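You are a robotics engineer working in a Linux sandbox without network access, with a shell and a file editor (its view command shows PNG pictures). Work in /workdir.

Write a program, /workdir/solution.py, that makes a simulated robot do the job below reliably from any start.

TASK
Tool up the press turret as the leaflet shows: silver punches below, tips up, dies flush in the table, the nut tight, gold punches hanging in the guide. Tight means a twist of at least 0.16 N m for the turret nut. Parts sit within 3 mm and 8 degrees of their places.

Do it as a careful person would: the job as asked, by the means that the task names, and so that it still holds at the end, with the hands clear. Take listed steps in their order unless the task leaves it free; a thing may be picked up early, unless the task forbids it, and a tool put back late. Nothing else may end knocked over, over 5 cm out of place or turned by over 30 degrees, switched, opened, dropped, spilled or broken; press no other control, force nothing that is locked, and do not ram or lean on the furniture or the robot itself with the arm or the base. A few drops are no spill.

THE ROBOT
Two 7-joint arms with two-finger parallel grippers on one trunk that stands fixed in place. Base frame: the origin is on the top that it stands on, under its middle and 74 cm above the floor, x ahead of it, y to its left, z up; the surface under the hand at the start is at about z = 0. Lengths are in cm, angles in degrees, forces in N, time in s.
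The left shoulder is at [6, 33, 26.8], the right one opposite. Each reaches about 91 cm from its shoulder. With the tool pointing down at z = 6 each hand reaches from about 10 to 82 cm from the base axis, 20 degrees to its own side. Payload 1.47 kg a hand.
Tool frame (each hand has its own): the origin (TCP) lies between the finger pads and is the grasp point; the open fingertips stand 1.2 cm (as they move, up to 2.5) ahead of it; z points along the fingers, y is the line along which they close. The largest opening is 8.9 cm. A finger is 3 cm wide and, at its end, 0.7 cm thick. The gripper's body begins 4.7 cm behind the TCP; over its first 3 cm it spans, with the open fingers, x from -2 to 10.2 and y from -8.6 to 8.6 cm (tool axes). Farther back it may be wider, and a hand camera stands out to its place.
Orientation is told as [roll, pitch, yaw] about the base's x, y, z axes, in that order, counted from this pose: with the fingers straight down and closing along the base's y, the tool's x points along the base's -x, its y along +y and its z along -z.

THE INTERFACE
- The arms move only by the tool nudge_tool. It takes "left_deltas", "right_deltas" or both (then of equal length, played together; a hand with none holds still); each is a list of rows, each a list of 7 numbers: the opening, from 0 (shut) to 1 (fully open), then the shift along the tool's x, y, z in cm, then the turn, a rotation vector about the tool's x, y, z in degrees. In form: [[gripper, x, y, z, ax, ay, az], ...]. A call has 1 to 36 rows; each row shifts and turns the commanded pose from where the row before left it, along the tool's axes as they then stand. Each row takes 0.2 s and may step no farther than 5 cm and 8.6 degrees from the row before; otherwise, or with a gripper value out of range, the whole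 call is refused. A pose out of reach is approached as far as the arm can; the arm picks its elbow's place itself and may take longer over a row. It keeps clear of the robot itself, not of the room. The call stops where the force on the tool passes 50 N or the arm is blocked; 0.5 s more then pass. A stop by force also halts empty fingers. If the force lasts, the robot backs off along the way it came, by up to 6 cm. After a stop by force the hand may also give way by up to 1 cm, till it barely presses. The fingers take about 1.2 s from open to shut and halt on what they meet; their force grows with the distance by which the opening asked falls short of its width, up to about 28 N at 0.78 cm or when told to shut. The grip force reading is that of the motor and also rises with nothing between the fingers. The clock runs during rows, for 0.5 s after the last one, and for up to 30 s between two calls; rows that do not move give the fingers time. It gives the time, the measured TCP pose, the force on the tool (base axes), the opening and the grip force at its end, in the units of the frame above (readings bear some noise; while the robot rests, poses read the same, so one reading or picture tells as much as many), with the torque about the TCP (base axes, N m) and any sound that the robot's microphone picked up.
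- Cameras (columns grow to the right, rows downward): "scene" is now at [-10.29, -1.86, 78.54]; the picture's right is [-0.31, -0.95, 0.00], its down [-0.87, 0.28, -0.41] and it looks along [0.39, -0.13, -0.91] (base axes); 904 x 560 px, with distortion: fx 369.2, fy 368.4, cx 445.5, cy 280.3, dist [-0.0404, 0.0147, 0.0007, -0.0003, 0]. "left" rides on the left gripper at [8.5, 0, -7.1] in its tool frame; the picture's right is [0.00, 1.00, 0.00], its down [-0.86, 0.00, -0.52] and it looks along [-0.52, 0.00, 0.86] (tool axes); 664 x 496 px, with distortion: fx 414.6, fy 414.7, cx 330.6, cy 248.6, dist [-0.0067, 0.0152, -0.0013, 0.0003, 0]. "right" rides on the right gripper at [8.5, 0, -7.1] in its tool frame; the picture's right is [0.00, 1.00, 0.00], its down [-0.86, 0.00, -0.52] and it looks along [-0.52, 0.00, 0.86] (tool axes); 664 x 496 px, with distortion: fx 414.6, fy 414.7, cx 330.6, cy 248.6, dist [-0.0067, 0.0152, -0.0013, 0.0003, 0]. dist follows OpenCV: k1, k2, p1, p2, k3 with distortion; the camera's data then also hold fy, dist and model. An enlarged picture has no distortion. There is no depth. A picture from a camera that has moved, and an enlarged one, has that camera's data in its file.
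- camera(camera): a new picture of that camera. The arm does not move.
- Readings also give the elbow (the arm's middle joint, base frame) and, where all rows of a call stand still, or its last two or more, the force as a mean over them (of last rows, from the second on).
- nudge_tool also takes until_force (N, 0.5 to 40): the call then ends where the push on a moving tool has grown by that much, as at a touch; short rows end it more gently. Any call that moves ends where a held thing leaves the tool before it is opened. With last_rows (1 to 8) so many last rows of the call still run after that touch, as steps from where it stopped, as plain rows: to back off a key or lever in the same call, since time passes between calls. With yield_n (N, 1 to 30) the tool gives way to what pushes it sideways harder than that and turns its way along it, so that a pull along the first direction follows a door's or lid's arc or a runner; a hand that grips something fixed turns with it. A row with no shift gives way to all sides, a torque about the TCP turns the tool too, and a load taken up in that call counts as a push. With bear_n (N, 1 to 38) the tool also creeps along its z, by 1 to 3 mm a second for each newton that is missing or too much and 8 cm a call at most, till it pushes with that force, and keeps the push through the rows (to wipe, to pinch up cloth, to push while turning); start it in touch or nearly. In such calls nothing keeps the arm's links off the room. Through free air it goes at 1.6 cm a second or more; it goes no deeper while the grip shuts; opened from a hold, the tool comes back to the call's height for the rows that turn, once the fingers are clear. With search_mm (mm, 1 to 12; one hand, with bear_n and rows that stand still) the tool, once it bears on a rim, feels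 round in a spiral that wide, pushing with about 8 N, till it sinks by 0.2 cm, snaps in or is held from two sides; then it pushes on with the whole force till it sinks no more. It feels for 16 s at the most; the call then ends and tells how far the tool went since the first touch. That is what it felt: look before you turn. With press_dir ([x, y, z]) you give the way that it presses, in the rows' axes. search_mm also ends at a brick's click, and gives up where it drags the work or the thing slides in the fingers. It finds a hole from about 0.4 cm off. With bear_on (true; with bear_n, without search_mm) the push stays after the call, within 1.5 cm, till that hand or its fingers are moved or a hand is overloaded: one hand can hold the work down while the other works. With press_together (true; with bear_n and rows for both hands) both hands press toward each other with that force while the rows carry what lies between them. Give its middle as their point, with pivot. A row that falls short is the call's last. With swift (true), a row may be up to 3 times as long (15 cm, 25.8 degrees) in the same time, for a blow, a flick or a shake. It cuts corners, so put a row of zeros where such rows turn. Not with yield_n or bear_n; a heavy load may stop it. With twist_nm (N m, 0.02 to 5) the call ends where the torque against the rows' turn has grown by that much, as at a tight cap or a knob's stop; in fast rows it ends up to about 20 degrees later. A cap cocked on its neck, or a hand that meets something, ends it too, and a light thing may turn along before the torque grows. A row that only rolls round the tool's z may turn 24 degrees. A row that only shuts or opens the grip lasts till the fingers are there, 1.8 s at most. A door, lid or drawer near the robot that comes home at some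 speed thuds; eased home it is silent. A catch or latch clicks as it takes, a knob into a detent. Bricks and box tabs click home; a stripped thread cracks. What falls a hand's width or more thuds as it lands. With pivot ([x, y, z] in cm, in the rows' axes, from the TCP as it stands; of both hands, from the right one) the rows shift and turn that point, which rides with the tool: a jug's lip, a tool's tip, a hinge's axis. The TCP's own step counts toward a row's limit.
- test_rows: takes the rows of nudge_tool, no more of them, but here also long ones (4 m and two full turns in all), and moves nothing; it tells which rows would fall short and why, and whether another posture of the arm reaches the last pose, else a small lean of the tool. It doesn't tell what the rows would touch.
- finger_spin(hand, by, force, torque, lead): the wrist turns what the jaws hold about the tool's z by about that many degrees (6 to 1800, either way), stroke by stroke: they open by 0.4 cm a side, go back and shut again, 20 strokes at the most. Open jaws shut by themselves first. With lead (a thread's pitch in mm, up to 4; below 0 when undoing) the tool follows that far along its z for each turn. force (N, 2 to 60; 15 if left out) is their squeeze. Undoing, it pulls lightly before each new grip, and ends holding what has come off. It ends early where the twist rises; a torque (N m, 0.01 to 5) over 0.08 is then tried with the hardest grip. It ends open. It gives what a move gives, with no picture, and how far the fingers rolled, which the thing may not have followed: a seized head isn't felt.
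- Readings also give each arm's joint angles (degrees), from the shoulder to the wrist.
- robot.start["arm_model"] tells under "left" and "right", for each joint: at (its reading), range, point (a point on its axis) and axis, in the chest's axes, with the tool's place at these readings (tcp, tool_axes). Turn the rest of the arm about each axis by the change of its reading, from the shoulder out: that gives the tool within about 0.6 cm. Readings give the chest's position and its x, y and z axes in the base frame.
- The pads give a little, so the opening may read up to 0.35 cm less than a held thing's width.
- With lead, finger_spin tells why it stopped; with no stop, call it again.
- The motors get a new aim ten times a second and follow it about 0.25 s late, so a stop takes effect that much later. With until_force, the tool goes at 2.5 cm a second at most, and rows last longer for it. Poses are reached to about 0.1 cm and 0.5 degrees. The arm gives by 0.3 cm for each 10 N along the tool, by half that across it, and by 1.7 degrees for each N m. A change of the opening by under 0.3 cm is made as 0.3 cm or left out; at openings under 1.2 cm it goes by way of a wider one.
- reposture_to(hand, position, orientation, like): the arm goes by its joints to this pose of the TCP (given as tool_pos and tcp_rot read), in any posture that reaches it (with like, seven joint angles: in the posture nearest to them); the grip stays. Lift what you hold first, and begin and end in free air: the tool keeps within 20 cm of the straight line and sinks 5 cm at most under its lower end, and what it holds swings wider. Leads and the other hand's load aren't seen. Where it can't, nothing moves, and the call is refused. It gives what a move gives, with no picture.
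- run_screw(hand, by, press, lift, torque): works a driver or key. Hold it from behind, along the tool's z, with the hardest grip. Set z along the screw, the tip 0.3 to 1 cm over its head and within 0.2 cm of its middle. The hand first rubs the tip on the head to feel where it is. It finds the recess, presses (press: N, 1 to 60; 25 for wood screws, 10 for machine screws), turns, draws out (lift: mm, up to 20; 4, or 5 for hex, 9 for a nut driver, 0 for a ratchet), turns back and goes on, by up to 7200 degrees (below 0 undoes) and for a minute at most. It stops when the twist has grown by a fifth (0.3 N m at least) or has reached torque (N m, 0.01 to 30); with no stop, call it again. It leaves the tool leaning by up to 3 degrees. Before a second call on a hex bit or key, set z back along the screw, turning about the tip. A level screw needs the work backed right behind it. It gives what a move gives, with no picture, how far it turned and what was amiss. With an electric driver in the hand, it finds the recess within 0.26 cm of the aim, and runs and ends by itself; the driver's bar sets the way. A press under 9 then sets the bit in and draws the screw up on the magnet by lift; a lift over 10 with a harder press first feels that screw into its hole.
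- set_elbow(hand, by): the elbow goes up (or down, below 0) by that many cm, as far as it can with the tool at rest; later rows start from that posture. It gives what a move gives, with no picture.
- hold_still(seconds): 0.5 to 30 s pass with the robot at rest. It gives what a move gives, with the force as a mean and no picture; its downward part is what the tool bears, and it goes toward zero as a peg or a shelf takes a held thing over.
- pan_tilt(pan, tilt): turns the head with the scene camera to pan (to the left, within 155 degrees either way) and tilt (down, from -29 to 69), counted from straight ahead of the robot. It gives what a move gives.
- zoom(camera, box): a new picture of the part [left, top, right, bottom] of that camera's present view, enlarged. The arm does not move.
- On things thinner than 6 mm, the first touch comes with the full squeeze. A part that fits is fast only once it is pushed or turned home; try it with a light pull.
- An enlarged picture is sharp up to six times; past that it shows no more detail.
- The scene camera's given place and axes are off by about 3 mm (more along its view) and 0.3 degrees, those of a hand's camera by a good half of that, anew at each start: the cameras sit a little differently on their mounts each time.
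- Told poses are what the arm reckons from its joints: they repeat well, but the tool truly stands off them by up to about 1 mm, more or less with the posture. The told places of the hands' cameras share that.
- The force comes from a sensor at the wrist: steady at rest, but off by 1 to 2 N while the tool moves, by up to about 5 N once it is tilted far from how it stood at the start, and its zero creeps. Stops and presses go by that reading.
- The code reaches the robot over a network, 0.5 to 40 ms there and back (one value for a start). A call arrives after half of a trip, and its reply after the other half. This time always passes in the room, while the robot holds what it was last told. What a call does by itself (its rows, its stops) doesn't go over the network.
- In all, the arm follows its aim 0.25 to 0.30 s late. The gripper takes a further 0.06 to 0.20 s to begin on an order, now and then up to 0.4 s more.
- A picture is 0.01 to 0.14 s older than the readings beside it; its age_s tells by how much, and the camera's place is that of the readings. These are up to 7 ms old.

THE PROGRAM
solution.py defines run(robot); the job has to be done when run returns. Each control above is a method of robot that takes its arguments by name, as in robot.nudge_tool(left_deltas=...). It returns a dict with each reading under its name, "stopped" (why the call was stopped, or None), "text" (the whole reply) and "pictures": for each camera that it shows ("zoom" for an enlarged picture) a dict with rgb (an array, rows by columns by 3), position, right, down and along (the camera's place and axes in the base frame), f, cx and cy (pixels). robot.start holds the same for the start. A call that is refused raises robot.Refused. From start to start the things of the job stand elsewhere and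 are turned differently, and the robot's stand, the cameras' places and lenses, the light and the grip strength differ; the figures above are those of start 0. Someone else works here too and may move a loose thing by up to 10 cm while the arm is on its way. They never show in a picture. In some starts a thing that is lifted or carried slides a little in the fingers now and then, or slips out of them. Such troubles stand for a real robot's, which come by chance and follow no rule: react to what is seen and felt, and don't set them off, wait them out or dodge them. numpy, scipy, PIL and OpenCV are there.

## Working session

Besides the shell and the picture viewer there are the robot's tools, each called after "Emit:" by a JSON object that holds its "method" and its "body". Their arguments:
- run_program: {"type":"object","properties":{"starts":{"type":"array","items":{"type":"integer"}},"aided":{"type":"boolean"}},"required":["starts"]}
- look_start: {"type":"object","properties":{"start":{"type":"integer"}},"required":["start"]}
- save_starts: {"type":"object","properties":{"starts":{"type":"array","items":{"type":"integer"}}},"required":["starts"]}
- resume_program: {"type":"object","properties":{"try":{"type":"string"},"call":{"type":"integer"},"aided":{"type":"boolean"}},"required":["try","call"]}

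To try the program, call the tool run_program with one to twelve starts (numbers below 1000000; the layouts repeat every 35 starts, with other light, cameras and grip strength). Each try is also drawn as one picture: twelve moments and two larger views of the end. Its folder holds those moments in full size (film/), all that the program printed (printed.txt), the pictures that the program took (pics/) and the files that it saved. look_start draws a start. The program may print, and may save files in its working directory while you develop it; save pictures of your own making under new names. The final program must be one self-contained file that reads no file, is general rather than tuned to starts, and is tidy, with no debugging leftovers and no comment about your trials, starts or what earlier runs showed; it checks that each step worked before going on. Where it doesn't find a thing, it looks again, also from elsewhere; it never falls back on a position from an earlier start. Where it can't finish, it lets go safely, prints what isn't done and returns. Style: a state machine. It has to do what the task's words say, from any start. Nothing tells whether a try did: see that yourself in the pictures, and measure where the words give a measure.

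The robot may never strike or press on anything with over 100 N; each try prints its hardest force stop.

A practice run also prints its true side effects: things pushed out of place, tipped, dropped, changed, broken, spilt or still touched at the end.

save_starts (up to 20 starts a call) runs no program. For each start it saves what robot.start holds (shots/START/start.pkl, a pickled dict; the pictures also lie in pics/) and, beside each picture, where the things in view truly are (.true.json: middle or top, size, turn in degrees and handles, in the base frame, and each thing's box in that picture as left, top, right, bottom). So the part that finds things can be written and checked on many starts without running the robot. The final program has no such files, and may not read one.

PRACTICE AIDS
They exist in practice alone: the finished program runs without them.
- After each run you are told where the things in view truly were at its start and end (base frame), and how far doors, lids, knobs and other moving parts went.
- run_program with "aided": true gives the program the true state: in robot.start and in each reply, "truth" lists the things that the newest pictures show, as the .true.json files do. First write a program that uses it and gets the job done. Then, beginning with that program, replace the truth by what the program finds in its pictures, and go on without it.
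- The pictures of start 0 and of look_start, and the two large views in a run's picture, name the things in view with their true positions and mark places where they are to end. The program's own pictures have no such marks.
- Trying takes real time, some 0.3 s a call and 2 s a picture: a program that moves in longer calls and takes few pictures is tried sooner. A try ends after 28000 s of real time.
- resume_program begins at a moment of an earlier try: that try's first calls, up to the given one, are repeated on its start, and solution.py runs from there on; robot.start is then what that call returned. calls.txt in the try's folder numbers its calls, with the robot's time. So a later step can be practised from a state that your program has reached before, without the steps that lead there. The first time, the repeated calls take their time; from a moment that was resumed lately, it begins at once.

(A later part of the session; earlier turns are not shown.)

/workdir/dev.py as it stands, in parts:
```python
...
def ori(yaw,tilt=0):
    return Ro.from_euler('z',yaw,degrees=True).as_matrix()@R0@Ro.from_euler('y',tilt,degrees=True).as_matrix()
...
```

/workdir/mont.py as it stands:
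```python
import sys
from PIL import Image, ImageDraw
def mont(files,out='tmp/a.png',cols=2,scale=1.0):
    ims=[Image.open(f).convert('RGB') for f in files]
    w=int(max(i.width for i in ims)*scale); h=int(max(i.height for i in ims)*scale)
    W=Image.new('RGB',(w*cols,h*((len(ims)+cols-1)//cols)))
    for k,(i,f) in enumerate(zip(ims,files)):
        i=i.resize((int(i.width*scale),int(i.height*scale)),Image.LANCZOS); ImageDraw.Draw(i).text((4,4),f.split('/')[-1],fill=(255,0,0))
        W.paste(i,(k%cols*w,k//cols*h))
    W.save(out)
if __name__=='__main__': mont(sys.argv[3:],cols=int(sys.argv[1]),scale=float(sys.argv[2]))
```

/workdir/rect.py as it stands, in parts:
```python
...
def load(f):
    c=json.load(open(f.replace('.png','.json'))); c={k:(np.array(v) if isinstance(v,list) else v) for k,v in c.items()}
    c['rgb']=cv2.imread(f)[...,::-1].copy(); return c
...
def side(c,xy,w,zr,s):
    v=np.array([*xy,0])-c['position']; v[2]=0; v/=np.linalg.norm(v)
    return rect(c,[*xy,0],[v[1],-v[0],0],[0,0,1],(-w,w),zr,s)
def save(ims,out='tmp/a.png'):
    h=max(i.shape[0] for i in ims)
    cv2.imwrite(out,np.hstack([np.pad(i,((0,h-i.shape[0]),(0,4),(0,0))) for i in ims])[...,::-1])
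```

```bash
cd /workdir
mkdir -p src; cat > src/p0_head.py <<'E'
"""Tool up the press turret as its leaflet shows.

Lengths are in cm and angles in degrees; a pose is a 4 x 4 matrix.  A part's frame has its origin in the middle of
the face that it stands on in the finished turret, and its z axis up.
"""
import itertools
import math
from dataclasses import dataclass, field

import cv2
import numpy as np
from scipy.spatial.transform import Rotation

E
cat > src/p1_geom.py <<'E'
# ---------------------------------------------------------------------------------------------------------------------
# Poses
# ---------------------------------------------------------------------------------------------------------------------

X, Y, Z = np.eye(3)


def unit(v):
    return v / max(np.linalg.norm(v), 1e-12)


def shift(x, y=None, z=None):
    pose = np.eye(4)
    pose[:3, 3] = x if y is None else (x, y, z)
    return pose


def turn(axis, degrees=1.0):
    """The turn about the origin by the rotation vector axis * degrees."""
    pose = np.eye(4)
    pose[:3, :3] = cv2.Rodrigues(np.radians(degrees) * np.asarray(axis, float))[0]
    return pose


def turn_of(pose):
    return Rotation.from_matrix(pose[:3, :3]).as_rotvec(degrees=True)


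def inverse(pose):
    return np.linalg.inv(pose)


def place(pose, points):
    return np.asarray(points) @ pose[:3, :3].T + pose[:3, 3]


def placed(pose, origin):
    """The pose with the same axes and another origin."""
    return shift(np.asarray(origin) - pose[:3, 3]) @ pose


def heading(direction):
    return math.degrees(math.atan2(direction[1], direction[0]))


def towards(degrees):
    return np.array([math.cos(math.radians(degrees)), math.sin(math.radians(degrees)), 0.0])


def wrap(degrees, period=360.0):
    return (degrees + period / 2) % period - period / 2


def angle_between(a, b):
    return math.degrees(math.atan2(np.linalg.norm(np.cross(a, b)), np.dot(a, b)))


def lean(pose):
    return angle_between(pose[:3, 2], Z)


def aligned(pose, axis):
    """The pose turned about its origin, by the shortest way, till its z lies along the axis."""
    swing = turn(unit(np.cross(pose[:3, 2], axis)), angle_between(pose[:3, 2], axis))
    return placed(swing @ pose, pose[:3, 3])


def flat_distance(a, b):
    return float(np.hypot(a[0] - b[0], a[1] - b[1]))


DOWN = turn(Y, 180)                                     # the tool's axes with the fingers straight down


E
cat > src/p2_shapes.py <<'E'
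# ---------------------------------------------------------------------------------------------------------------------
# The parts, as turned solids whose edges can be drawn into a picture
# ---------------------------------------------------------------------------------------------------------------------

STATIONS = 5
PITCH_RADIUS = 3.75
STATION_XY = [PITCH_RADIUS * towards(k * 360 / STATIONS)[:2] for k in range(STATIONS)]


def circle(x, y, radius, z, spacing):
    a = np.linspace(0, 2 * np.pi, max(10, int(2 * np.pi * radius / spacing)), endpoint=False)
    return (np.c_[x + radius * np.cos(a), y + radius * np.sin(a), np.full(len(a), z)],
            np.c_[-np.sin(a), np.cos(a), np.zeros(len(a))])


def line(start, end, spacing):
    step = np.subtract(end, start)
    count = max(1, round(np.linalg.norm(step) / spacing))
    return start + np.outer((np.arange(count) + 0.5) / count, step), np.tile(unit(step), (count, 1))


def pentagon(apothem, z):
    corners = [apothem / math.cos(math.pi / 5) * towards(36 + 72 * k) + z * Z for k in range(6)]
    return list(zip(corners, corners[1:]))


@dataclass(eq=False)
class Shape:
    """A solid given by its outline [(radius, height)], with sharp rims [(x, y, radius, height)] and straight edges."""
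    name: str
    outline: list
    rims: list = field(default_factory=list)
    lines: list = field(default_factory=list)
    spacing: float = 0.12                               # between the points that stand for its edges
    round: bool = True                                  # it looks the same however it is turned about its axis
    hides: bool = True                                  # it hides its own far edges

    def __post_init__(self):
        self.radii, self.heights = np.array(self.outline, float).T
        self.heights = self.heights + 1e-5 * np.arange(len(self.heights))
        self.length, self.radius = self.heights[-1], self.radii.max()
        self.cache = {}

    def lowest(self, pose):
        """The height of the solid's lowest point."""
        along = pose[2, 2]
        return pose[2, 3] + np.min(self.heights * along - self.radii * math.sqrt(max(0.0, 1 - along * along)))

    def edges(self, eye, spacing):
        """Points and tangents of the edges that are seen from the eye, all in the solid's frame."""
        if spacing not in self.cache:
            curves = [circle(*rim, spacing) for rim in self.rims] + [line(*ends, spacing) for ends in self.lines]
            self.cache[spacing] = [np.vstack(part) for part in zip(*curves)]
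        points, tangents = ([part] for part in self.cache[spacing])
        if not self.hides:
            return points[0], tangents[0]
        distance, bearing = math.hypot(eye[0], eye[1]), math.atan2(eye[1], eye[0])
        for (r0, z0), (r1, z1) in zip(self.outline, self.outline[1:]):
            if z1 - z0 < 0.25 or not self.round and max(r0, r1) < 1.5 and r0 != r1:
                continue
            cosine = (r0 + (r1 - r0) / (z1 - z0) * (eye[2] - z0)) / max(distance, 1e-6)
            if abs(cosine) < 0.9:
                for a in (bearing - math.acos(cosine), bearing + math.acos(cosine)):
                    out = np.array([math.cos(a), math.sin(a), 0.0])
                    flank = line(r0 * out + z0 * Z, r1 * out + z1 * Z, spacing * 0.5)
                    points.append(flank[0])
                    tangents.append(flank[1])
        points, tangents = np.vstack(points), np.vstack(tangents)
        sight = eye - points
        sight /= np.linalg.norm(sight, axis=1, keepdims=True)
        ray = points[:, None] + sight[:, None] * np.geomspace(0.2, 1.3 * self.length + self.radius, 20)[:, None]
        wall = np.interp(ray[..., 2], self.heights, self.radii, left=0, right=0)
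        inside = (np.hypot(ray[..., 0], ray[..., 1]) < wall - 0.02) & (np.abs(ray[..., 2] - points[:, None, 2]) > 0.11)
        seen = ~inside.any(axis=1) & (np.abs(np.sum(sight * tangents, axis=1)) < 0.93)
        return points[seen], tangents[seen]


def centred(*rims):
    return [(0, 0, radius, z) for radius, z in rims]


def stations(*rims):
    return [(x, y, radius, z) for x, y in STATION_XY for radius, z in rims]


def upended(shape, name):
    top = shape.outline[-1][1]
    return Shape(name, [(r, top - z) for r, z in reversed(shape.outline)],
                 [(x, y, r, top - z) for x, y, r, z in shape.rims])


LOWER = Shape("lower punch",
              [(0.85, 0), (0.95, 0.1), (0.95, 0.8), (0.85, 0.9), (0.55, 0.9), (0.55, 1.15), (0.7, 1.25), (0.7, 4.7),
               (0.4, 5.2), (0.4, 6.72), (0.32, 6.8)],
              centred((0.85, 0), (0.95, 0.1), (0.95, 0.8), (0.85, 0.9), (0.7, 1.25), (0.38, 6.77)))
UPPER = upended(LOWER, "upper punch")
DIE = Shape("die", [(1.1, 0), (1.2, 0.1), (1.2, 1.7), (1.1, 1.8)],
            centred((0.53, 0), (1.1, 0), (1.2, 0.1), (1.2, 1.7), (1.1, 1.8), (0.53, 1.8), (0.43, 1.7)))
NUT = Shape("nut", [(1.1, 0), (1.1, 0.5), (1.4, 0.5), (1.58, 0.7), (1.58, 1.6), (1.4, 1.8)],
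            centred((0.6, 0), (1.1, 0), (1.4, 0.5), (1.57, 0.7), (1.57, 1.6), (1.4, 1.8), (0.6, 1.8)), spacing=0.15)
HUB = Shape("hub", [(5.6, 0), (5.6, 0.8), (5.2, 0.8), (5.2, 3.7), (5.1, 3.8), (1.7, 3.8), (1.7, 5.8), (1.15, 5.8),
                    (1.15, 15.6), (0.6, 16.4), (0.6, 18.6)],
            centred((5.6, 0.8), (5.2, 3.7), (1.7, 5.8)) + stations((1.09, 3.8), (0.99, 3.7)), spacing=0.25, round=False)
TABLE = Shape("die table", [(5.2, 0), (5.2, 2.9), (5.1, 3.0), (1.6, 3.0), (1.6, 7.1), (1.5, 7.2)],
              centred((5.2, 2.9), (5.1, 3.0), (1.6, 7.1), (1.5, 7.2)) + stations((1.335, 3.0), (1.235, 2.9)),
              pentagon(1.04, 7.2), spacing=0.25, round=False)
GUIDE = Shape("punch guide", [(5.2, 0), (5.2, 1.9), (5.1, 2.0), (1.6, 2.0), (1.6, 3.5), (1.5, 3.6)],
              centred((5.2, 1.9), (5.1, 2.0), (1.6, 3.5), (1.5, 3.6)) + stations((0.83, 2.0), (0.73, 1.9)),
              pentagon(1.04, 3.6), spacing=0.25, round=False)


E
cat > src/p3_vision.py <<'E'
# ---------------------------------------------------------------------------------------------------------------------
# Pictures, and the fitting of shapes to their edges
# ---------------------------------------------------------------------------------------------------------------------

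def sample(image, uv, interpolation=cv2.INTER_LINEAR):
    """The image's values at an array of pixels (rows by columns by 2); zero outside it."""
    return cv2.remap(image, np.ascontiguousarray(uv, np.float32), None, interpolation)


class Camera:
    """One camera; `fix` takes its told pose to its true one."""

    def __init__(self, name, picture):
        self.name = name
        self.size = np.array(picture["rgb"].shape[1::-1])
        self.f, self.centre = picture["f"], np.array([picture["cx"], picture["cy"]])
        self.fix = np.eye(4)


def told_pose(picture):
    pose = shift(picture["position"])
    u, _, vt = np.linalg.svd(np.array([picture["right"], picture["down"], picture["along"]]).T)
    pose[:3, :3] = u @ vt
    return pose


class View:
    """An enlarged picture and its edges.  Edge directions are kept as doubled angles, so that they have no sign."""

    def __init__(self, camera, picture, boxes=()):
        self.camera, self.rgb, self.told = camera, picture["rgb"], told_pose(picture)
        self.f, self.centre = picture["f"], np.array([picture["cx"], picture["cy"]])
        self.size = np.array(self.rgb.shape[1::-1])
        smooth = cv2.GaussianBlur(np.sqrt(self.rgb.astype(np.float32) + 12) * 24, (0, 0), 1.1)
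        gx, gy = (cv2.Sobel(smooth, cv2.CV_32F, dx, 1 - dx, scale=0.125) for dx in (1, 0))
        doubled = cv2.GaussianBlur(np.dstack([(gx * gx - gy * gy).mean(axis=2), 2 * (gx * gy).mean(axis=2)]), (0, 0), 0.9)
        self.steepness = np.sqrt(np.hypot(doubled[..., 0], doubled[..., 1])) + 1e-6
        self.direction = doubled / self.steepness[..., None] ** 2
        self.faint = max(0.7, 2.5 * float(np.percentile(self.steepness[::4, ::4], 35)))
        self.depth = self._depth_of(boxes)
        self.fields = {}

    @property
    def pose(self):
        return self.told @ self.camera.fix

    def _depth_of(self, boxes):
        """A coarse depth picture of the boxes [(pose, low corner, high corner)] that stand in the camera's way."""
        u, v = np.meshgrid(np.arange(0, self.size[0], 4), np.arange(0, self.size[1], 4))
        rays = np.dstack([(u - self.centre[0]) / self.f, (v - self.centre[1]) / self.f, np.ones(u.shape)])
        depth = np.full(u.shape, 1e3, np.float32)
        for pose, low, high in boxes:
            eye = inverse(pose) @ self.pose
            slopes = rays @ eye[:3, :3].T + 1e-9
            a, b = (low - eye[:3, 3]) / slopes, (high - eye[:3, 3]) / slopes
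            near, far = np.minimum(a, b).max(axis=2), np.maximum(a, b).min(axis=2)
            depth = np.where((near < far) & (near > 0), np.minimum(depth, near), depth).astype(np.float32)
        return depth

    def pixels(self, points):
        local = place(inverse(self.pose), points)
        depth = np.maximum(local[..., 2], 0.1)
        return self.f * local[..., :2] / depth[..., None] + self.centre, depth

    def shows(self, uv, depth):
        inside = np.all((uv > 4) & (uv < self.size - 5), axis=-1)
        cell = np.clip(uv / 4 + 0.5, 0, np.array(self.depth.shape[::-1]) - 1).astype(int)
        return inside & (depth < self.depth[cell[..., 1], cell[..., 0]] + 0.1)

    def on_level(self, uv, z):
        """Where the rays through these pixels meet the level z."""
        rays = np.c_[(np.atleast_2d(uv) - self.centre) / self.f, np.ones(len(np.atleast_2d(uv)))] @ self.pose[:3, :3].T
        return self.pose[:3, 3] + rays * ((z - self.pose[2, 3]) / np.minimum(rays[:, 2:], -1e-3))

    def strength(self, steepness):
        return steepness ** 4 / (steepness ** 4 + self.faint ** 4)

    def field(self, blur):
        """The thinned edges, spread by about `blur` pixels: a sharp edge reads 1 on its line."""
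        step = max(0, round(2 * math.log2(blur)))
        if step not in self.fields:
            if "thin" not in self.fields:
                half = 0.5 * np.arctan2(self.direction[..., 1], self.direction[..., 0])
                across = np.dstack([np.cos(half), np.sin(half)])
                grid = np.dstack(np.meshgrid(np.arange(self.size[0]), np.arange(self.size[1])))
                crest = (self.steepness >= sample(self.steepness, grid + across)) & (
                    self.steepness > sample(self.steepness, grid - across))
                self.fields["thin"] = (self.direction * (crest * self.strength(self.steepness))[..., None]).astype(np.float16)
            sigma = 2 ** (step / 2)
            spread = cv2.GaussianBlur(self.fields["thin"].astype(np.float32), (0, 0), sigma) * np.float32(2.5 * sigma)
            self.fields[step] = spread / np.maximum(1, np.hypot(spread[..., :1], spread[..., 1:]))
        return self.fields[step]

    def drawn(self, shape, pose, spacing):
        """The shape's edges as seen from here: points (base frame), their pixels, depths and normals in the picture."""
        points, tangents = shape.edges(place(inverse(pose), self.pose[:3, 3]), spacing)
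        points = place(pose, points)
        uv, depth = self.pixels(points)
        along = self.pixels(points + 0.01 * tangents @ pose[:3, :3].T)[0] - uv
        normals = along[:, ::-1] * (1, -1) / (np.linalg.norm(along, axis=1, keepdims=True) + 1e-12)
        return points, uv, depth, normals

    def nearest_edges(self, uv, normals, reach):
        """For each pixel, the offset along its normal of the likeliest edge within reach, and how sure that is."""
        count = int(min(24, math.ceil(2.5 * reach + 1)))
        step = (2.5 * reach + 1) / count
        offsets = step * np.arange(-count, count + 1)
        probes = uv[:, None] + normals[:, None] * offsets[:, None]
        steep = sample(self.steepness, probes)
        parallel = np.einsum("nkc,nc->nk", sample(self.direction, probes), doubled_angle(normals))
        before, here, after = steep[:, :-2], steep[:, 1:-1], steep[:, 2:]
        sure = ((here >= before) & (here > after)) * self.strength(here) * np.clip((parallel[:, 1:-1] - 0.5) / 0.35, 0, 1)
        crest = offsets[1:-1] + step * np.clip(0.5 * (before - after) / np.minimum(before - 2 * here + after, -1e-6), -1, 1)
        sure = sure * np.exp(-0.5 * (crest / reach) ** 2)
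        best = np.arange(len(uv)), sure.argmax(axis=1)
        return crest[best], sure[best]


def doubled_angle(normals):
    return np.c_[normals[:, 0] ** 2 - normals[:, 1] ** 2, 2 * normals[:, 0] * normals[:, 1]]


def sweep(shape, pose, offsets, views, blur):
    """How well the shape, moved from the pose by each of the offsets, lies on the edges of the views (0 to 1).

    Views from one place count as one.  The poorest places are left out, as something may stand in their way.
    """
    places = {}
    for view in views:
        uv, depth = view.pixels(place(pose, shape.length / 2 * Z) + offsets)
        margin = 0.6 * max(shape.length, 2 * shape.radius) * view.f / depth[:, None]
        near = np.flatnonzero(np.all((uv > -margin) & (uv < view.size + margin), axis=1) & (depth > 3))
        if not len(near):
            continue
        points, _, _, normals = view.drawn(shape, pose, max(shape.spacing, min(0.6, 3 * blur)))
        if not len(points):
            continue
        to_camera = inverse(view.pose)
        local = place(to_camera, points).astype(np.float32) + (offsets[near] @ to_camera[:3, :3].T).astype(np.float32)[:, None]
        uv = local[..., :2] * (np.float32(view.f) / np.maximum(local[..., 2:], 0.1)) + view.centre.astype(np.float32)
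        shown = view.shows(uv, local[..., 2])
        votes = np.einsum("mnc,nc->mn", sample(view.field(blur * view.f / np.median(depth[near])), uv), doubled_angle(normals))
        total = places.setdefault(tuple(np.round(view.told[:3, 3] / 2)), np.zeros((2, len(offsets))))
        total[:, near] += np.array([(votes * shown).sum(axis=1), shown.sum(axis=1)]) / len(points)
    if not places:
        return np.zeros(len(offsets))
    votes, shares = np.array(list(places.values())).transpose(1, 0, 2)
    scores = -np.sort(-np.where(shares > 0.5, votes / np.maximum(shares, 0.8), -1), axis=0)
    counts = (shares > 0.5).sum(axis=0)
    kept = np.arange(len(scores))[:, None] < np.where(counts > 2, counts - 1, counts)
    return (scores * kept).sum(axis=0) / (kept.sum(axis=0) + 0.25)


@dataclass
class Fit:
    pose: np.ndarray
    score: float                                        # the share of the shape's edges that were found
    doubt: np.ndarray                                   # the standard errors of its origin's place and of its turn


def fit(shape, pose, views, slack, reaches=(0.12, 0.08, 0.05, 0.03, 0.02, 0.02), prior=None, cameras=()):
    """Moves the shape onto the edges of the views, looking for them ever nearer by.

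    `slack` tells how far it may be off the prior pose along and about the prior's axes.  The mounts of the given
    cameras are corrected along with it.
    """
    prior = pose if prior is None else prior
    slack = np.array(slack, float)
    if shape.round:
        slack[5] = 0.01
    spread = np.concatenate([slack] + [[0.2] * 3 + [0.2] * 3] * len(cameras))
    score, information = 0.0, np.diag(spread ** -2.0)
    for reach in reaches:
        errors = [inverse(prior) @ pose] + [camera.fix for camera in cameras]
        information = np.diag(spread ** -2.0)
        pull = -np.concatenate([np.r_[error[:3, 3], turn_of(error)] for error in errors]) / spread ** 2
        found = drawn = 0.0
        for view in views:
            points, uv, depth, normals = view.drawn(shape, pose, shape.spacing)
            shown = view.shows(uv, depth)
            if shown.sum() < 6:
                continue
            points, uv, depth, normals = points[shown], uv[shown], depth[shown], normals[shown]
            pixel = depth / view.f
            offsets, sure = view.nearest_edges(uv, normals, max(1.0, reach / np.median(pixel)))
            found, drawn = found + sure.sum(), drawn + len(sure)
            across = np.c_[normals, -np.sum(normals * (uv - view.centre), axis=1) / view.f] @ view.pose[:3, :3].T
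            rows = np.zeros((len(points), len(spread)))
            movers = [(0, placed(prior, pose[:3, 3]), 1.0)]
            if view.camera in cameras:
                movers.append((6 + 6 * cameras.index(view.camera), view.pose, -1.0))
            for column, frame, sign in movers:
                rows[:, column:column + 3] = sign * across @ frame[:3, :3]
                rows[:, column + 3:column + 6] = sign * np.radians(np.cross(points - frame[:3, 3], across)) @ frame[:3, :3]
            weights = sure / (0.03 ** 2 + (1.5 * pixel) ** 2)
            information += rows.T @ (rows * weights[:, None])
            pull += rows.T @ (weights * offsets * pixel)
        step = np.linalg.solve(information, pull)
        axes = prior[:3, :3]
        pose = placed(turn(axes @ step[3:6]) @ pose, pose[:3, 3] + axes @ step[:3])
        for k, camera in enumerate(cameras, 1):
            camera.fix = camera.fix @ shift(step[6 * k:6 * k + 3]) @ turn(step[6 * k + 3:6 * k + 6])
        score = found / max(drawn, 20.0)
    return Fit(pose, score, np.sqrt(np.diag(np.linalg.inv(information)))[:6])


def grid(half_x, half_y, step, half_z=0.0):
    axes = [np.arange(-round(half / step), round(half / step) + 1) * step for half in (half_x, half_y, half_z)]
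    return np.stack(np.meshgrid(*axes, indexing="ij"), axis=-1).reshape(-1, 3)


def snap(shape, pose, views, offsets, blur):
    """The pose, moved by that one of the offsets which suits the views best."""
    return shift(offsets[sweep(shape, pose, offsets, views, blur).argmax()]) @ pose


E
cat > devv.py <<'E'
import json,cv2,numpy as np,glob
def loadpic(f):
    c=json.load(open(f.replace('.png','.json'))); c={k:(np.array(v) if isinstance(v,list) else v) for k,v in c.items()}
    c['rgb']=cv2.imread(f)[...,::-1].copy(); return c
def overlay(view,items,crop=None,scale=1.0,pad=15):
    im=cv2.resize(view.rgb,None,fx=scale,fy=scale,interpolation=cv2.INTER_CUBIC); allp=[]
    for it in items:
        shape,pose=it[:2]
        pts,uv,depth,n=view.drawn(shape,pose,shape.spacing); sh=view.shows(uv,depth)
        if sh.sum()<2: continue
        uv=uv[sh];n=n[sh]; off,sure=view.nearest_edges(uv,n,max(1,0.02*view.f/np.median(depth)))
        allp.append(uv)
        for p,s in zip(uv,sure):
            col=it[2] if len(it)>2 else ((0,255,0) if s>.4 else (255,0,0))
            cv2.circle(im,tuple(np.round(((p+.5)*scale-.5)*16).astype(int)),12,col,-1,cv2.LINE_AA,4)
    if crop and allp:
        a=np.vstack(allp)*scale; lo=np.maximum(a.min(0)-pad,0).astype(int); hi=(a.max(0)+pad).astype(int); im=im[lo[1]:hi[1],lo[0]:hi[0]]
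    return im
def tile(ims,out='/workdir/tmp/a.png',width=1900):
    rows=[[]];w=0
    for i in ims:
        if w+i.shape[1]>width and rows[-1]: rows.append([]);w=0
        rows[-1].append(i);w+=i.shape[1]+3
    R=[]
    for r in rows:
        h=max(i.shape[0] for i in r); R.append(np.hstack([np.pad(i,((0,h-i.shape[0]+3),(0,3),(0,0))) for i in r]))
    W=max(r.shape[1] for r in R); cv2.imwrite(out,np.vstack([np.pad(r,((0,0),(0,W-r.shape[1]),(0,0))) for r in R])[...,::-1])
E
cat > build.sh <<'E'
#!/bin/sh
cd /workdir; cat src/p*.py > lib.py
E
chmod +x build.sh; ./build.sh; cat > t1.py <<'E'
from lib import *; from devv import *; import time
L=lambda n:loadpic(f'runs/006_start0/pics/{n:03d}_zoom.png')
cam=Camera('left',L(3))
ims=[]
for n,sh,p in [(11,LOWER,shift(33.9,-7.7,.8)),(8,UPPER,shift(25.3,-24,.8)),(12,DIE,shift(41.7,-4.9,.8)),(5,HUB,shift(25.5,-13,.8)@turn(Z,-90)),(17,HUB,shift(25.5,-13,.8)@turn(Z,-90)),(20,TABLE,shift(39.3,-22.8,.8)@turn(Z,17)),(28,GUIDE,shift(37.1,-38.9,.8)@turn(Z,101)),(29,TABLE,shift(39.3,-22.8,.8)@turn(Z,17))]:
    t=time.time(); v=View(cam,L(n)); t1=time.time()
    p=snap(sh,p,[v],grid(.5,.5,.05),.05); t2=time.time()
    f=fit(sh,p,[v],[.3,.3,.3,.3,.3,1]); print(sh.name,f.pose[:3,3].round(2),turn_of(f.pose).round(2),round(f.score,2),f.doubt.round(3),v.faint,'%.2f %.2f %.2f'%(t1-t,t2-t1,time.time()-t2))
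    ims.append(overlay(v,[(sh,f.pose)],True,1.2))
tile(ims)
E
python3 t1.py
```

```text
lower punch [33.8  -7.81  0.75] [-0.34  0.11 -0.  ] 0.63 [0.029 0.03  0.034 0.199 0.199 0.01 ] 1.0139703005552292 0.05 0.04 0.01
upper punch [ 24.98 -24.03   0.78] [-0.24  0.14  0.  ] 0.65 [0.04  0.063 0.038 0.184 0.131 0.01 ] 1.380113661289215 0.04 0.03 0.01
die [41.39 -4.85  0.84] [-0.06 -0.04 -0.  ] 0.67 [0.048 0.025 0.033 0.208 0.215 0.01 ] 0.9031412750482559 0.03 0.03 0.01
hub [ 25.37 -13.18   0.85] [ -0.13  -0.13 -90.13] 0.5 [0.019 0.019 0.016 0.082 0.084 0.115] 1.2773525714874268 0.03 0.04 0.01
hub [ 25.31 -13.1    0.93] [  0.51   0.23 -90.  ] 0.67 [0.011 0.01  0.022 0.163 0.182 0.074] 1.0383149236440659 0.03 0.03 0.01
die table [ 39.14 -22.93   0.79] [ 0.25  0.2  16.86] 0.48 [0.008 0.008 0.021 0.107 0.11  0.069] 1.1010375618934631 0.03 0.04 0.01
punch guide [ 37.05 -38.44   0.5 ] [1.2000e-01 4.0000e-02 1.0061e+02] 0.63 [0.017 0.007 0.012 0.072 0.07  0.13 ] 1.2375342100858688 0.03 0.04 0.01
die table [ 39.28 -22.32   0.47] [1.000e-02 1.300e-01 1.682e+01] 0.57 [0.014 0.027 0.01  0.059 0.056 0.155] 1.4800065755844116 0.03 0.04 0.01
```

View /workdir/tmp/a.png

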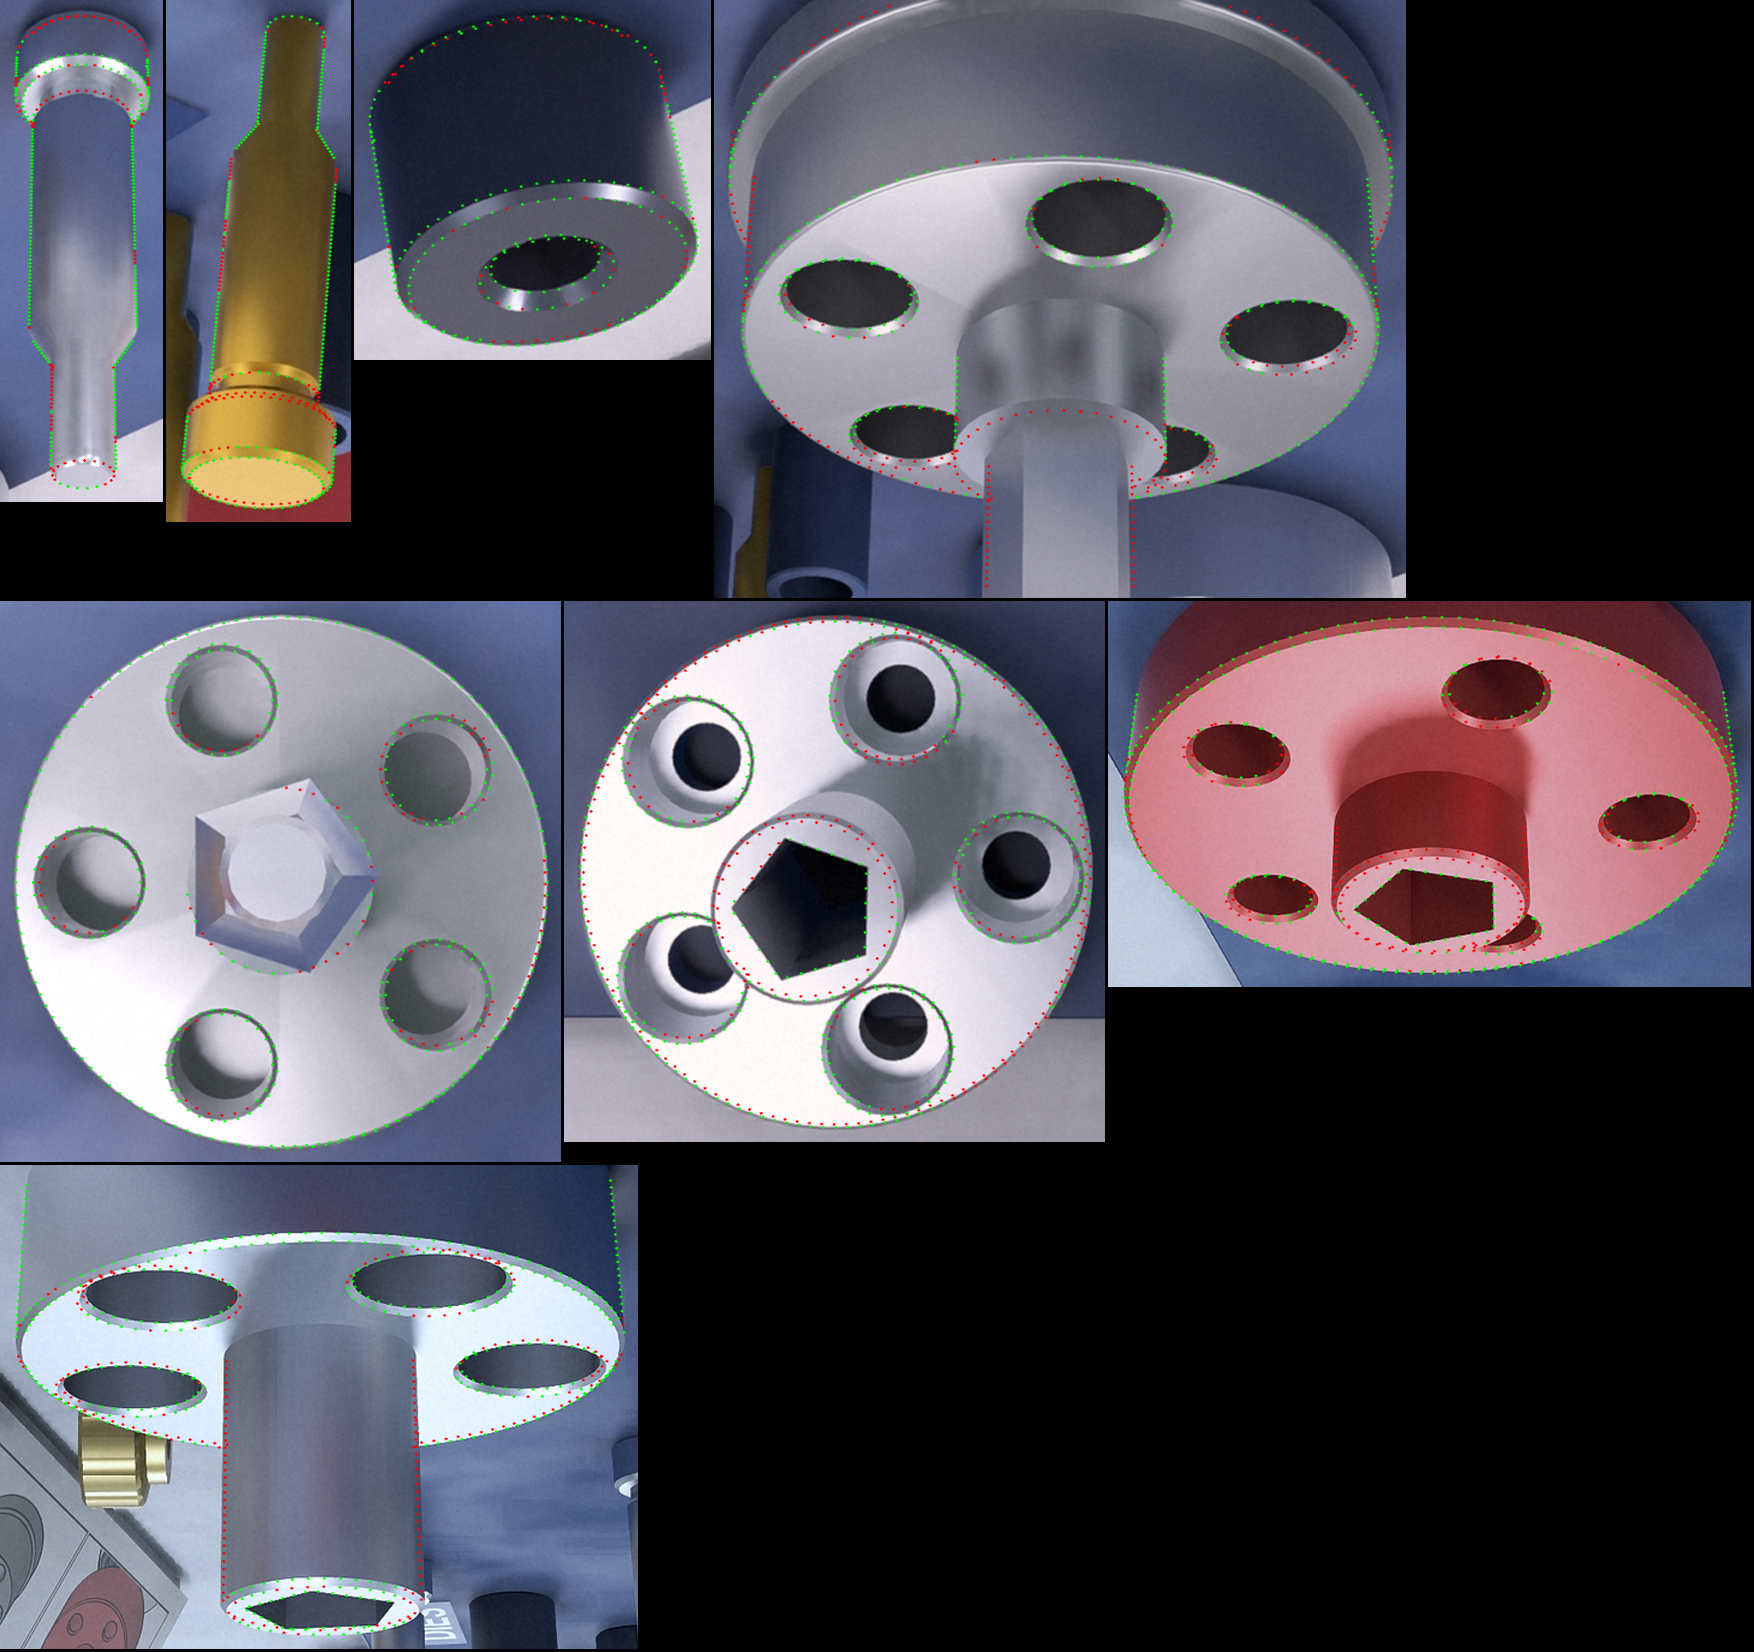

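```bash
cd /workdir; cat > src/p4_arm.py <<'E'
# ---------------------------------------------------------------------------------------------------------------------
# The arm and the gripper
# ---------------------------------------------------------------------------------------------------------------------

FULL_OPENING = 8.9


def fingertip(opening):
    """How far the fingertips stand ahead of the TCP: the fingers swing on links."""
    return 2.52 - 5.5 + math.sqrt(5.5 ** 2 - ((opening - 1.9) / 2) ** 2)


def finger_boxes(opening):
    tip, inner = fingertip(opening), opening / 2
    boxes = []
    for half_x, y0, y1, back, front in ((1.5, 0, 0.75, 5.0, 0), (1.05, 0.75, 1.4, 4.3, 1.15), (1.45, 0, 1.8, 6.5, 4.1),
                                        (0.7, 1.8, 3.0, 6.5, 5.0), (0.7, 1.0, 5.1, 9.5, 6.3)):
        boxes.append((np.array([-half_x, inner + y0, tip - back]), np.array([half_x, inner + y1, tip - front])))
        boxes.append((np.array([-half_x, -inner - y1, tip - back]), np.array([half_x, -inner - y0, tip - front])))
    return boxes


BODY_BOXES = [(np.array(low), np.array(high)) for low, high in (
    ((-2.4, -5.1, -7.5), (2.4, 5.1, -4.7)), ((-3.0, -5.1, -11.0), (3.0, 5.1, -7.5)),
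    ((-3.8, -5.1, -18.0), (3.8, 5.3, -11.0)), ((-6.0, -3.0, -12.5), (-3.0, 3.0, -8.1)),
    ((3.0, -0.8, -12.5), (8.0, 0.8, -8.8)), ((7.4, -1.8, -10.4), (10.3, 1.8, -6.4)))]


def box_skin(low, high, spacing):
    axes = [np.linspace(a, b, max(2, math.ceil((b - a) / spacing) + 1)) for a, b in zip(low, high)]
    points = np.stack(np.meshgrid(*axes), axis=-1).reshape(-1, 3)
    return points[np.any(np.isclose(points, low) | np.isclose(points, high), axis=1)]


@functools.lru_cache(maxsize=64)
def hand_skin(opening):
    """Points all over the gripper, in the tool's frame."""
    return np.vstack([box_skin(*box, 0.76) for box in finger_boxes(opening)] + [box_skin(*box, 1.3) for box in BODY_BOXES])


@functools.lru_cache(maxsize=16)
def part_skin(shape):
    levels = np.linspace(0, shape.length, math.ceil(shape.length) + 1)
    radii = [shape.radii[np.abs(shape.heights - z) < 0.6].max(initial=np.interp(z, shape.heights, shape.radii)) for z in levels]
    return np.vstack([circle(0, 0, radius, z, 0.8)[0] for radius, z in zip(radii, levels)])


class Arm:
    """The kinematics of one arm."""

    def __init__(self, model, chest):
        self.zero, self.limits = np.array(model["at"]), np.array(model["range"])
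        self.points, self.axes = place(chest, model["point"]), np.array(model["axis"]) @ chest[:3, :3].T
        self.tool = shift(model["tcp"])
        self.tool[:3, :3] = Rotation.from_matrix(np.array(model["tool_axes"]).T).as_matrix()
        self.tool = chest @ self.tool
        self.shoulder = self.points[0]

    def forward(self, joints):
        """The tool's pose, and a point and the axis of each joint."""
        pose, points, axes = np.eye(4), np.empty((7, 3)), np.empty((7, 3))
        for k, degrees in enumerate(joints - self.zero):
            points[k], axes[k] = place(pose, self.points[k]), pose[:3, :3] @ self.axes[k]
            link = turn(self.axes[k], degrees)
            link[:3, 3] = self.points[k] - link[:3, :3] @ self.points[k]
            pose = pose @ link
        return pose @ self.tool, points, axes

    def solve(self, goal, joints, rounds=25):
        """The joint angles nearest to the given ones that put the tool at the goal, or None."""
        for _ in range(rounds):
            pose, points, axes = self.forward(joints)
            error = np.r_[goal[:3, 3] - pose[:3, 3], 25 * cv2.Rodrigues(goal[:3, :3] @ pose[:3, :3].T)[0].ravel()]
            if np.abs(error).max() < 0.15:
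                return joints
            jacobian = np.c_[np.cross(axes, pose[:3, 3] - points), 25 * axes].T
            step = np.degrees(jacobian.T @ np.linalg.solve(jacobian @ jacobian.T + 4 * np.eye(6), error))
            joints = np.clip(joints + step / max(1, np.abs(step).max() / 25), *self.limits.T)
        return None

    def posture(self, goal):
        """The elbow-up posture for the goal, or None where it is out of reach."""
        bearing = heading(goal[:3, 3] - 22 * goal[:3, 2] - self.shoulder)
        joints = np.array([bearing * np.sign(self.axes[0, 2]), 0, 0, 100, 0, 80, 0.0])
        pose, _, axes = self.forward(joints)
        spin = np.dot(turn_of(aligned(goal, pose[:3, 2]) @ inverse(pose)), axes[6])
        for last in (spin, spin - math.copysign(360, spin)):
            joints[6] = np.clip(last, *self.limits[6])
            solved = self.solve(goal, joints)
            if solved is not None or abs(spin) < 130:
                return solved
        return None

    def strain(self, joints):
        """Zero for an easy posture; 1 and more close to a joint's limit, at full stretch or with a straight wrist."""
        room = np.minimum(joints - self.limits[:, 0], self.limits[:, 1] - joints)
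        room[3] = min(room[3] + 4, joints[3] - 26)
        room[4] = min(room[4], 100 - abs(joints[4]))
        room[5] = min(room[5], joints[5] - 4)
        return float(np.sum(np.maximum(0, (26 - room) / 18) ** 2))

    def balls(self, joints):
        """The middles of balls, of LINK_RADIUS, that cover the wrist and the forearm."""
        pose, points, _ = self.forward(joints)
        heel = pose[:3, 3] - 23 * pose[:3, 2]
        return np.array([pose[:3, 3] - 19 * pose[:3, 2], heel, (heel + points[4]) / 2,
                         *(points[4] + t * (points[3] - points[4]) for t in (0, 0.2, 0.4, 0.7, 1))])


LINK_RADIUS = 6.5


E
sed -i 's/^import itertools/import functools\nimport itertools/' src/p0_head.py; ./build.sh; cat > t2.py <<'E'
from lib import *; import pickle,time
from dev import ori
s=pickle.load(open('shots/0/start.pkl','rb'))
ch=shift(s['chest position'])
for h,tests in (('left',[([32,-13,30],0,0),([38,-13,25],0,-30),([26,5,20],-90,40),([28.57,-2.37,13.66],-45,-25),([25,32,8],60,0),([22,0,28],180,-33),([42.9,-22.8,18.5],0,31),([25.5,-16.8,8],90,-25),([29,-14,8],160,-25),([22,-14,8],18,-25)]),('right',[([40.73,-38.9,17.54],0,31),([35.36,-48.77,14.14],80,-25),([8.3,21.3,8],90,-25),([25.5,-16.8,8],90,-25),([29,-14,8],160,-25),([22,-14,8],18,-25)])):
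    a=Arm(s['arm_model'][h],ch)
    for p,y,t in tests:
        T=shift(p);T[:3,:3]=ori(y,t); t0=time.time(); q=a.posture(T); print(h,p,y,t,None if q is None else (q.round(0),round(a.strain(q),2)),'%.3f'%(time.time()-t0))
print(len(hand_skin(3.0)))
E
python3 t2.py; python3 -c "
import pickle
from PIL import Image
for s in (13,25): Image.fromarray(pickle.load(open(f'shots/{s}/start.pkl','rb'))['pictures']['scene']['rgb']).save(f'tmp/s{s}.png')
Image.fromarray(pickle.load(open(f'shots/34/start.pkl','rb'))['pictures']['scene']['rgb']).save(f'tmp/s34.png')
Image.fromarray(pickle.load(open(f'shots/30/start.pkl','rb'))['pictures']['scene']['rgb']).save(f'tmp/s30.png')
"; python3 mont.py 2 .9 tmp/s13.png tmp/s25.png tmp/s34.png tmp/s30.png
```

```text
left [32, -13, 30] 0 0 (array([  61.,   10.,    0.,   93.,    0.,   77., -119.]), 0.0) 0.002
left [38, -13, 25] 0 -30 (array([ 65.,   7.,  -1., 111., -34.,  53., -97.]), 0.0) 0.001
left [26, 5, 20] -90 40 (array([ 65.,   7.,   1., 115., -15.,  95., 160.]), 0.35) 0.001
left [28.57, -2.37, 13.66] -45 -25 (array([  51.,  -12.,    6.,  157.,  -19.,   12., -150.]), 1.02) 0.001
left [25, 32, 8] 60 0 None 0.004
left [22, 0, 28] 180 -33 (array([ 49.,  -5.,  -1., 116.,  24.,  93.,  44.]), 0.0) 0.001
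left [42.9, -22.8, 18.5] 0 31 None 0.008
left [25.5, -16.8, 8] 90 -25 (array([ 72.,  41.,  -1.,  81.,  -7.,  81., -16.]), 0.0) 0.001
left [29, -14, 8] 160 -25 (array([57., 35.,  1., 92., 15., 74., 31.]), 0.0) 0.001
left [22, -14, 8] 18 -25 (array([ 82.,  20.,  -2., 118., -32.,  50., -59.]), 0.0) 0.001
right [40.73, -38.9, 17.54] 0 31 (array([ -7.,   7.,   0., 117.,  -4.,  87., 174.]), 1.95) 0.001
right [35.36, -48.77, 14.14] 80 -25 (array([-40.,  -9.,  -1., 142.,  24.,  62.,  45.]), 0.0) 0.001
right [8.3, 21.3, 8] 90 -25 (array([ 86.,  17.,   2., 134.,   5.,   4., 173.]), 3.89) 0.001
right [25.5, -16.8, 8] 90 -25 (array([ 35., -37.,  -9., 180.,  36.,  29.,  88.]), 1.37) 0.001
right [29, -14, 8] 160 -25 (array([ 29.,  -4.,  -1., 149.,  22.,  55.,  32.]), 0.0) 0.001
right [22, -14, 8] 18 -25 None 0.009
1466
```

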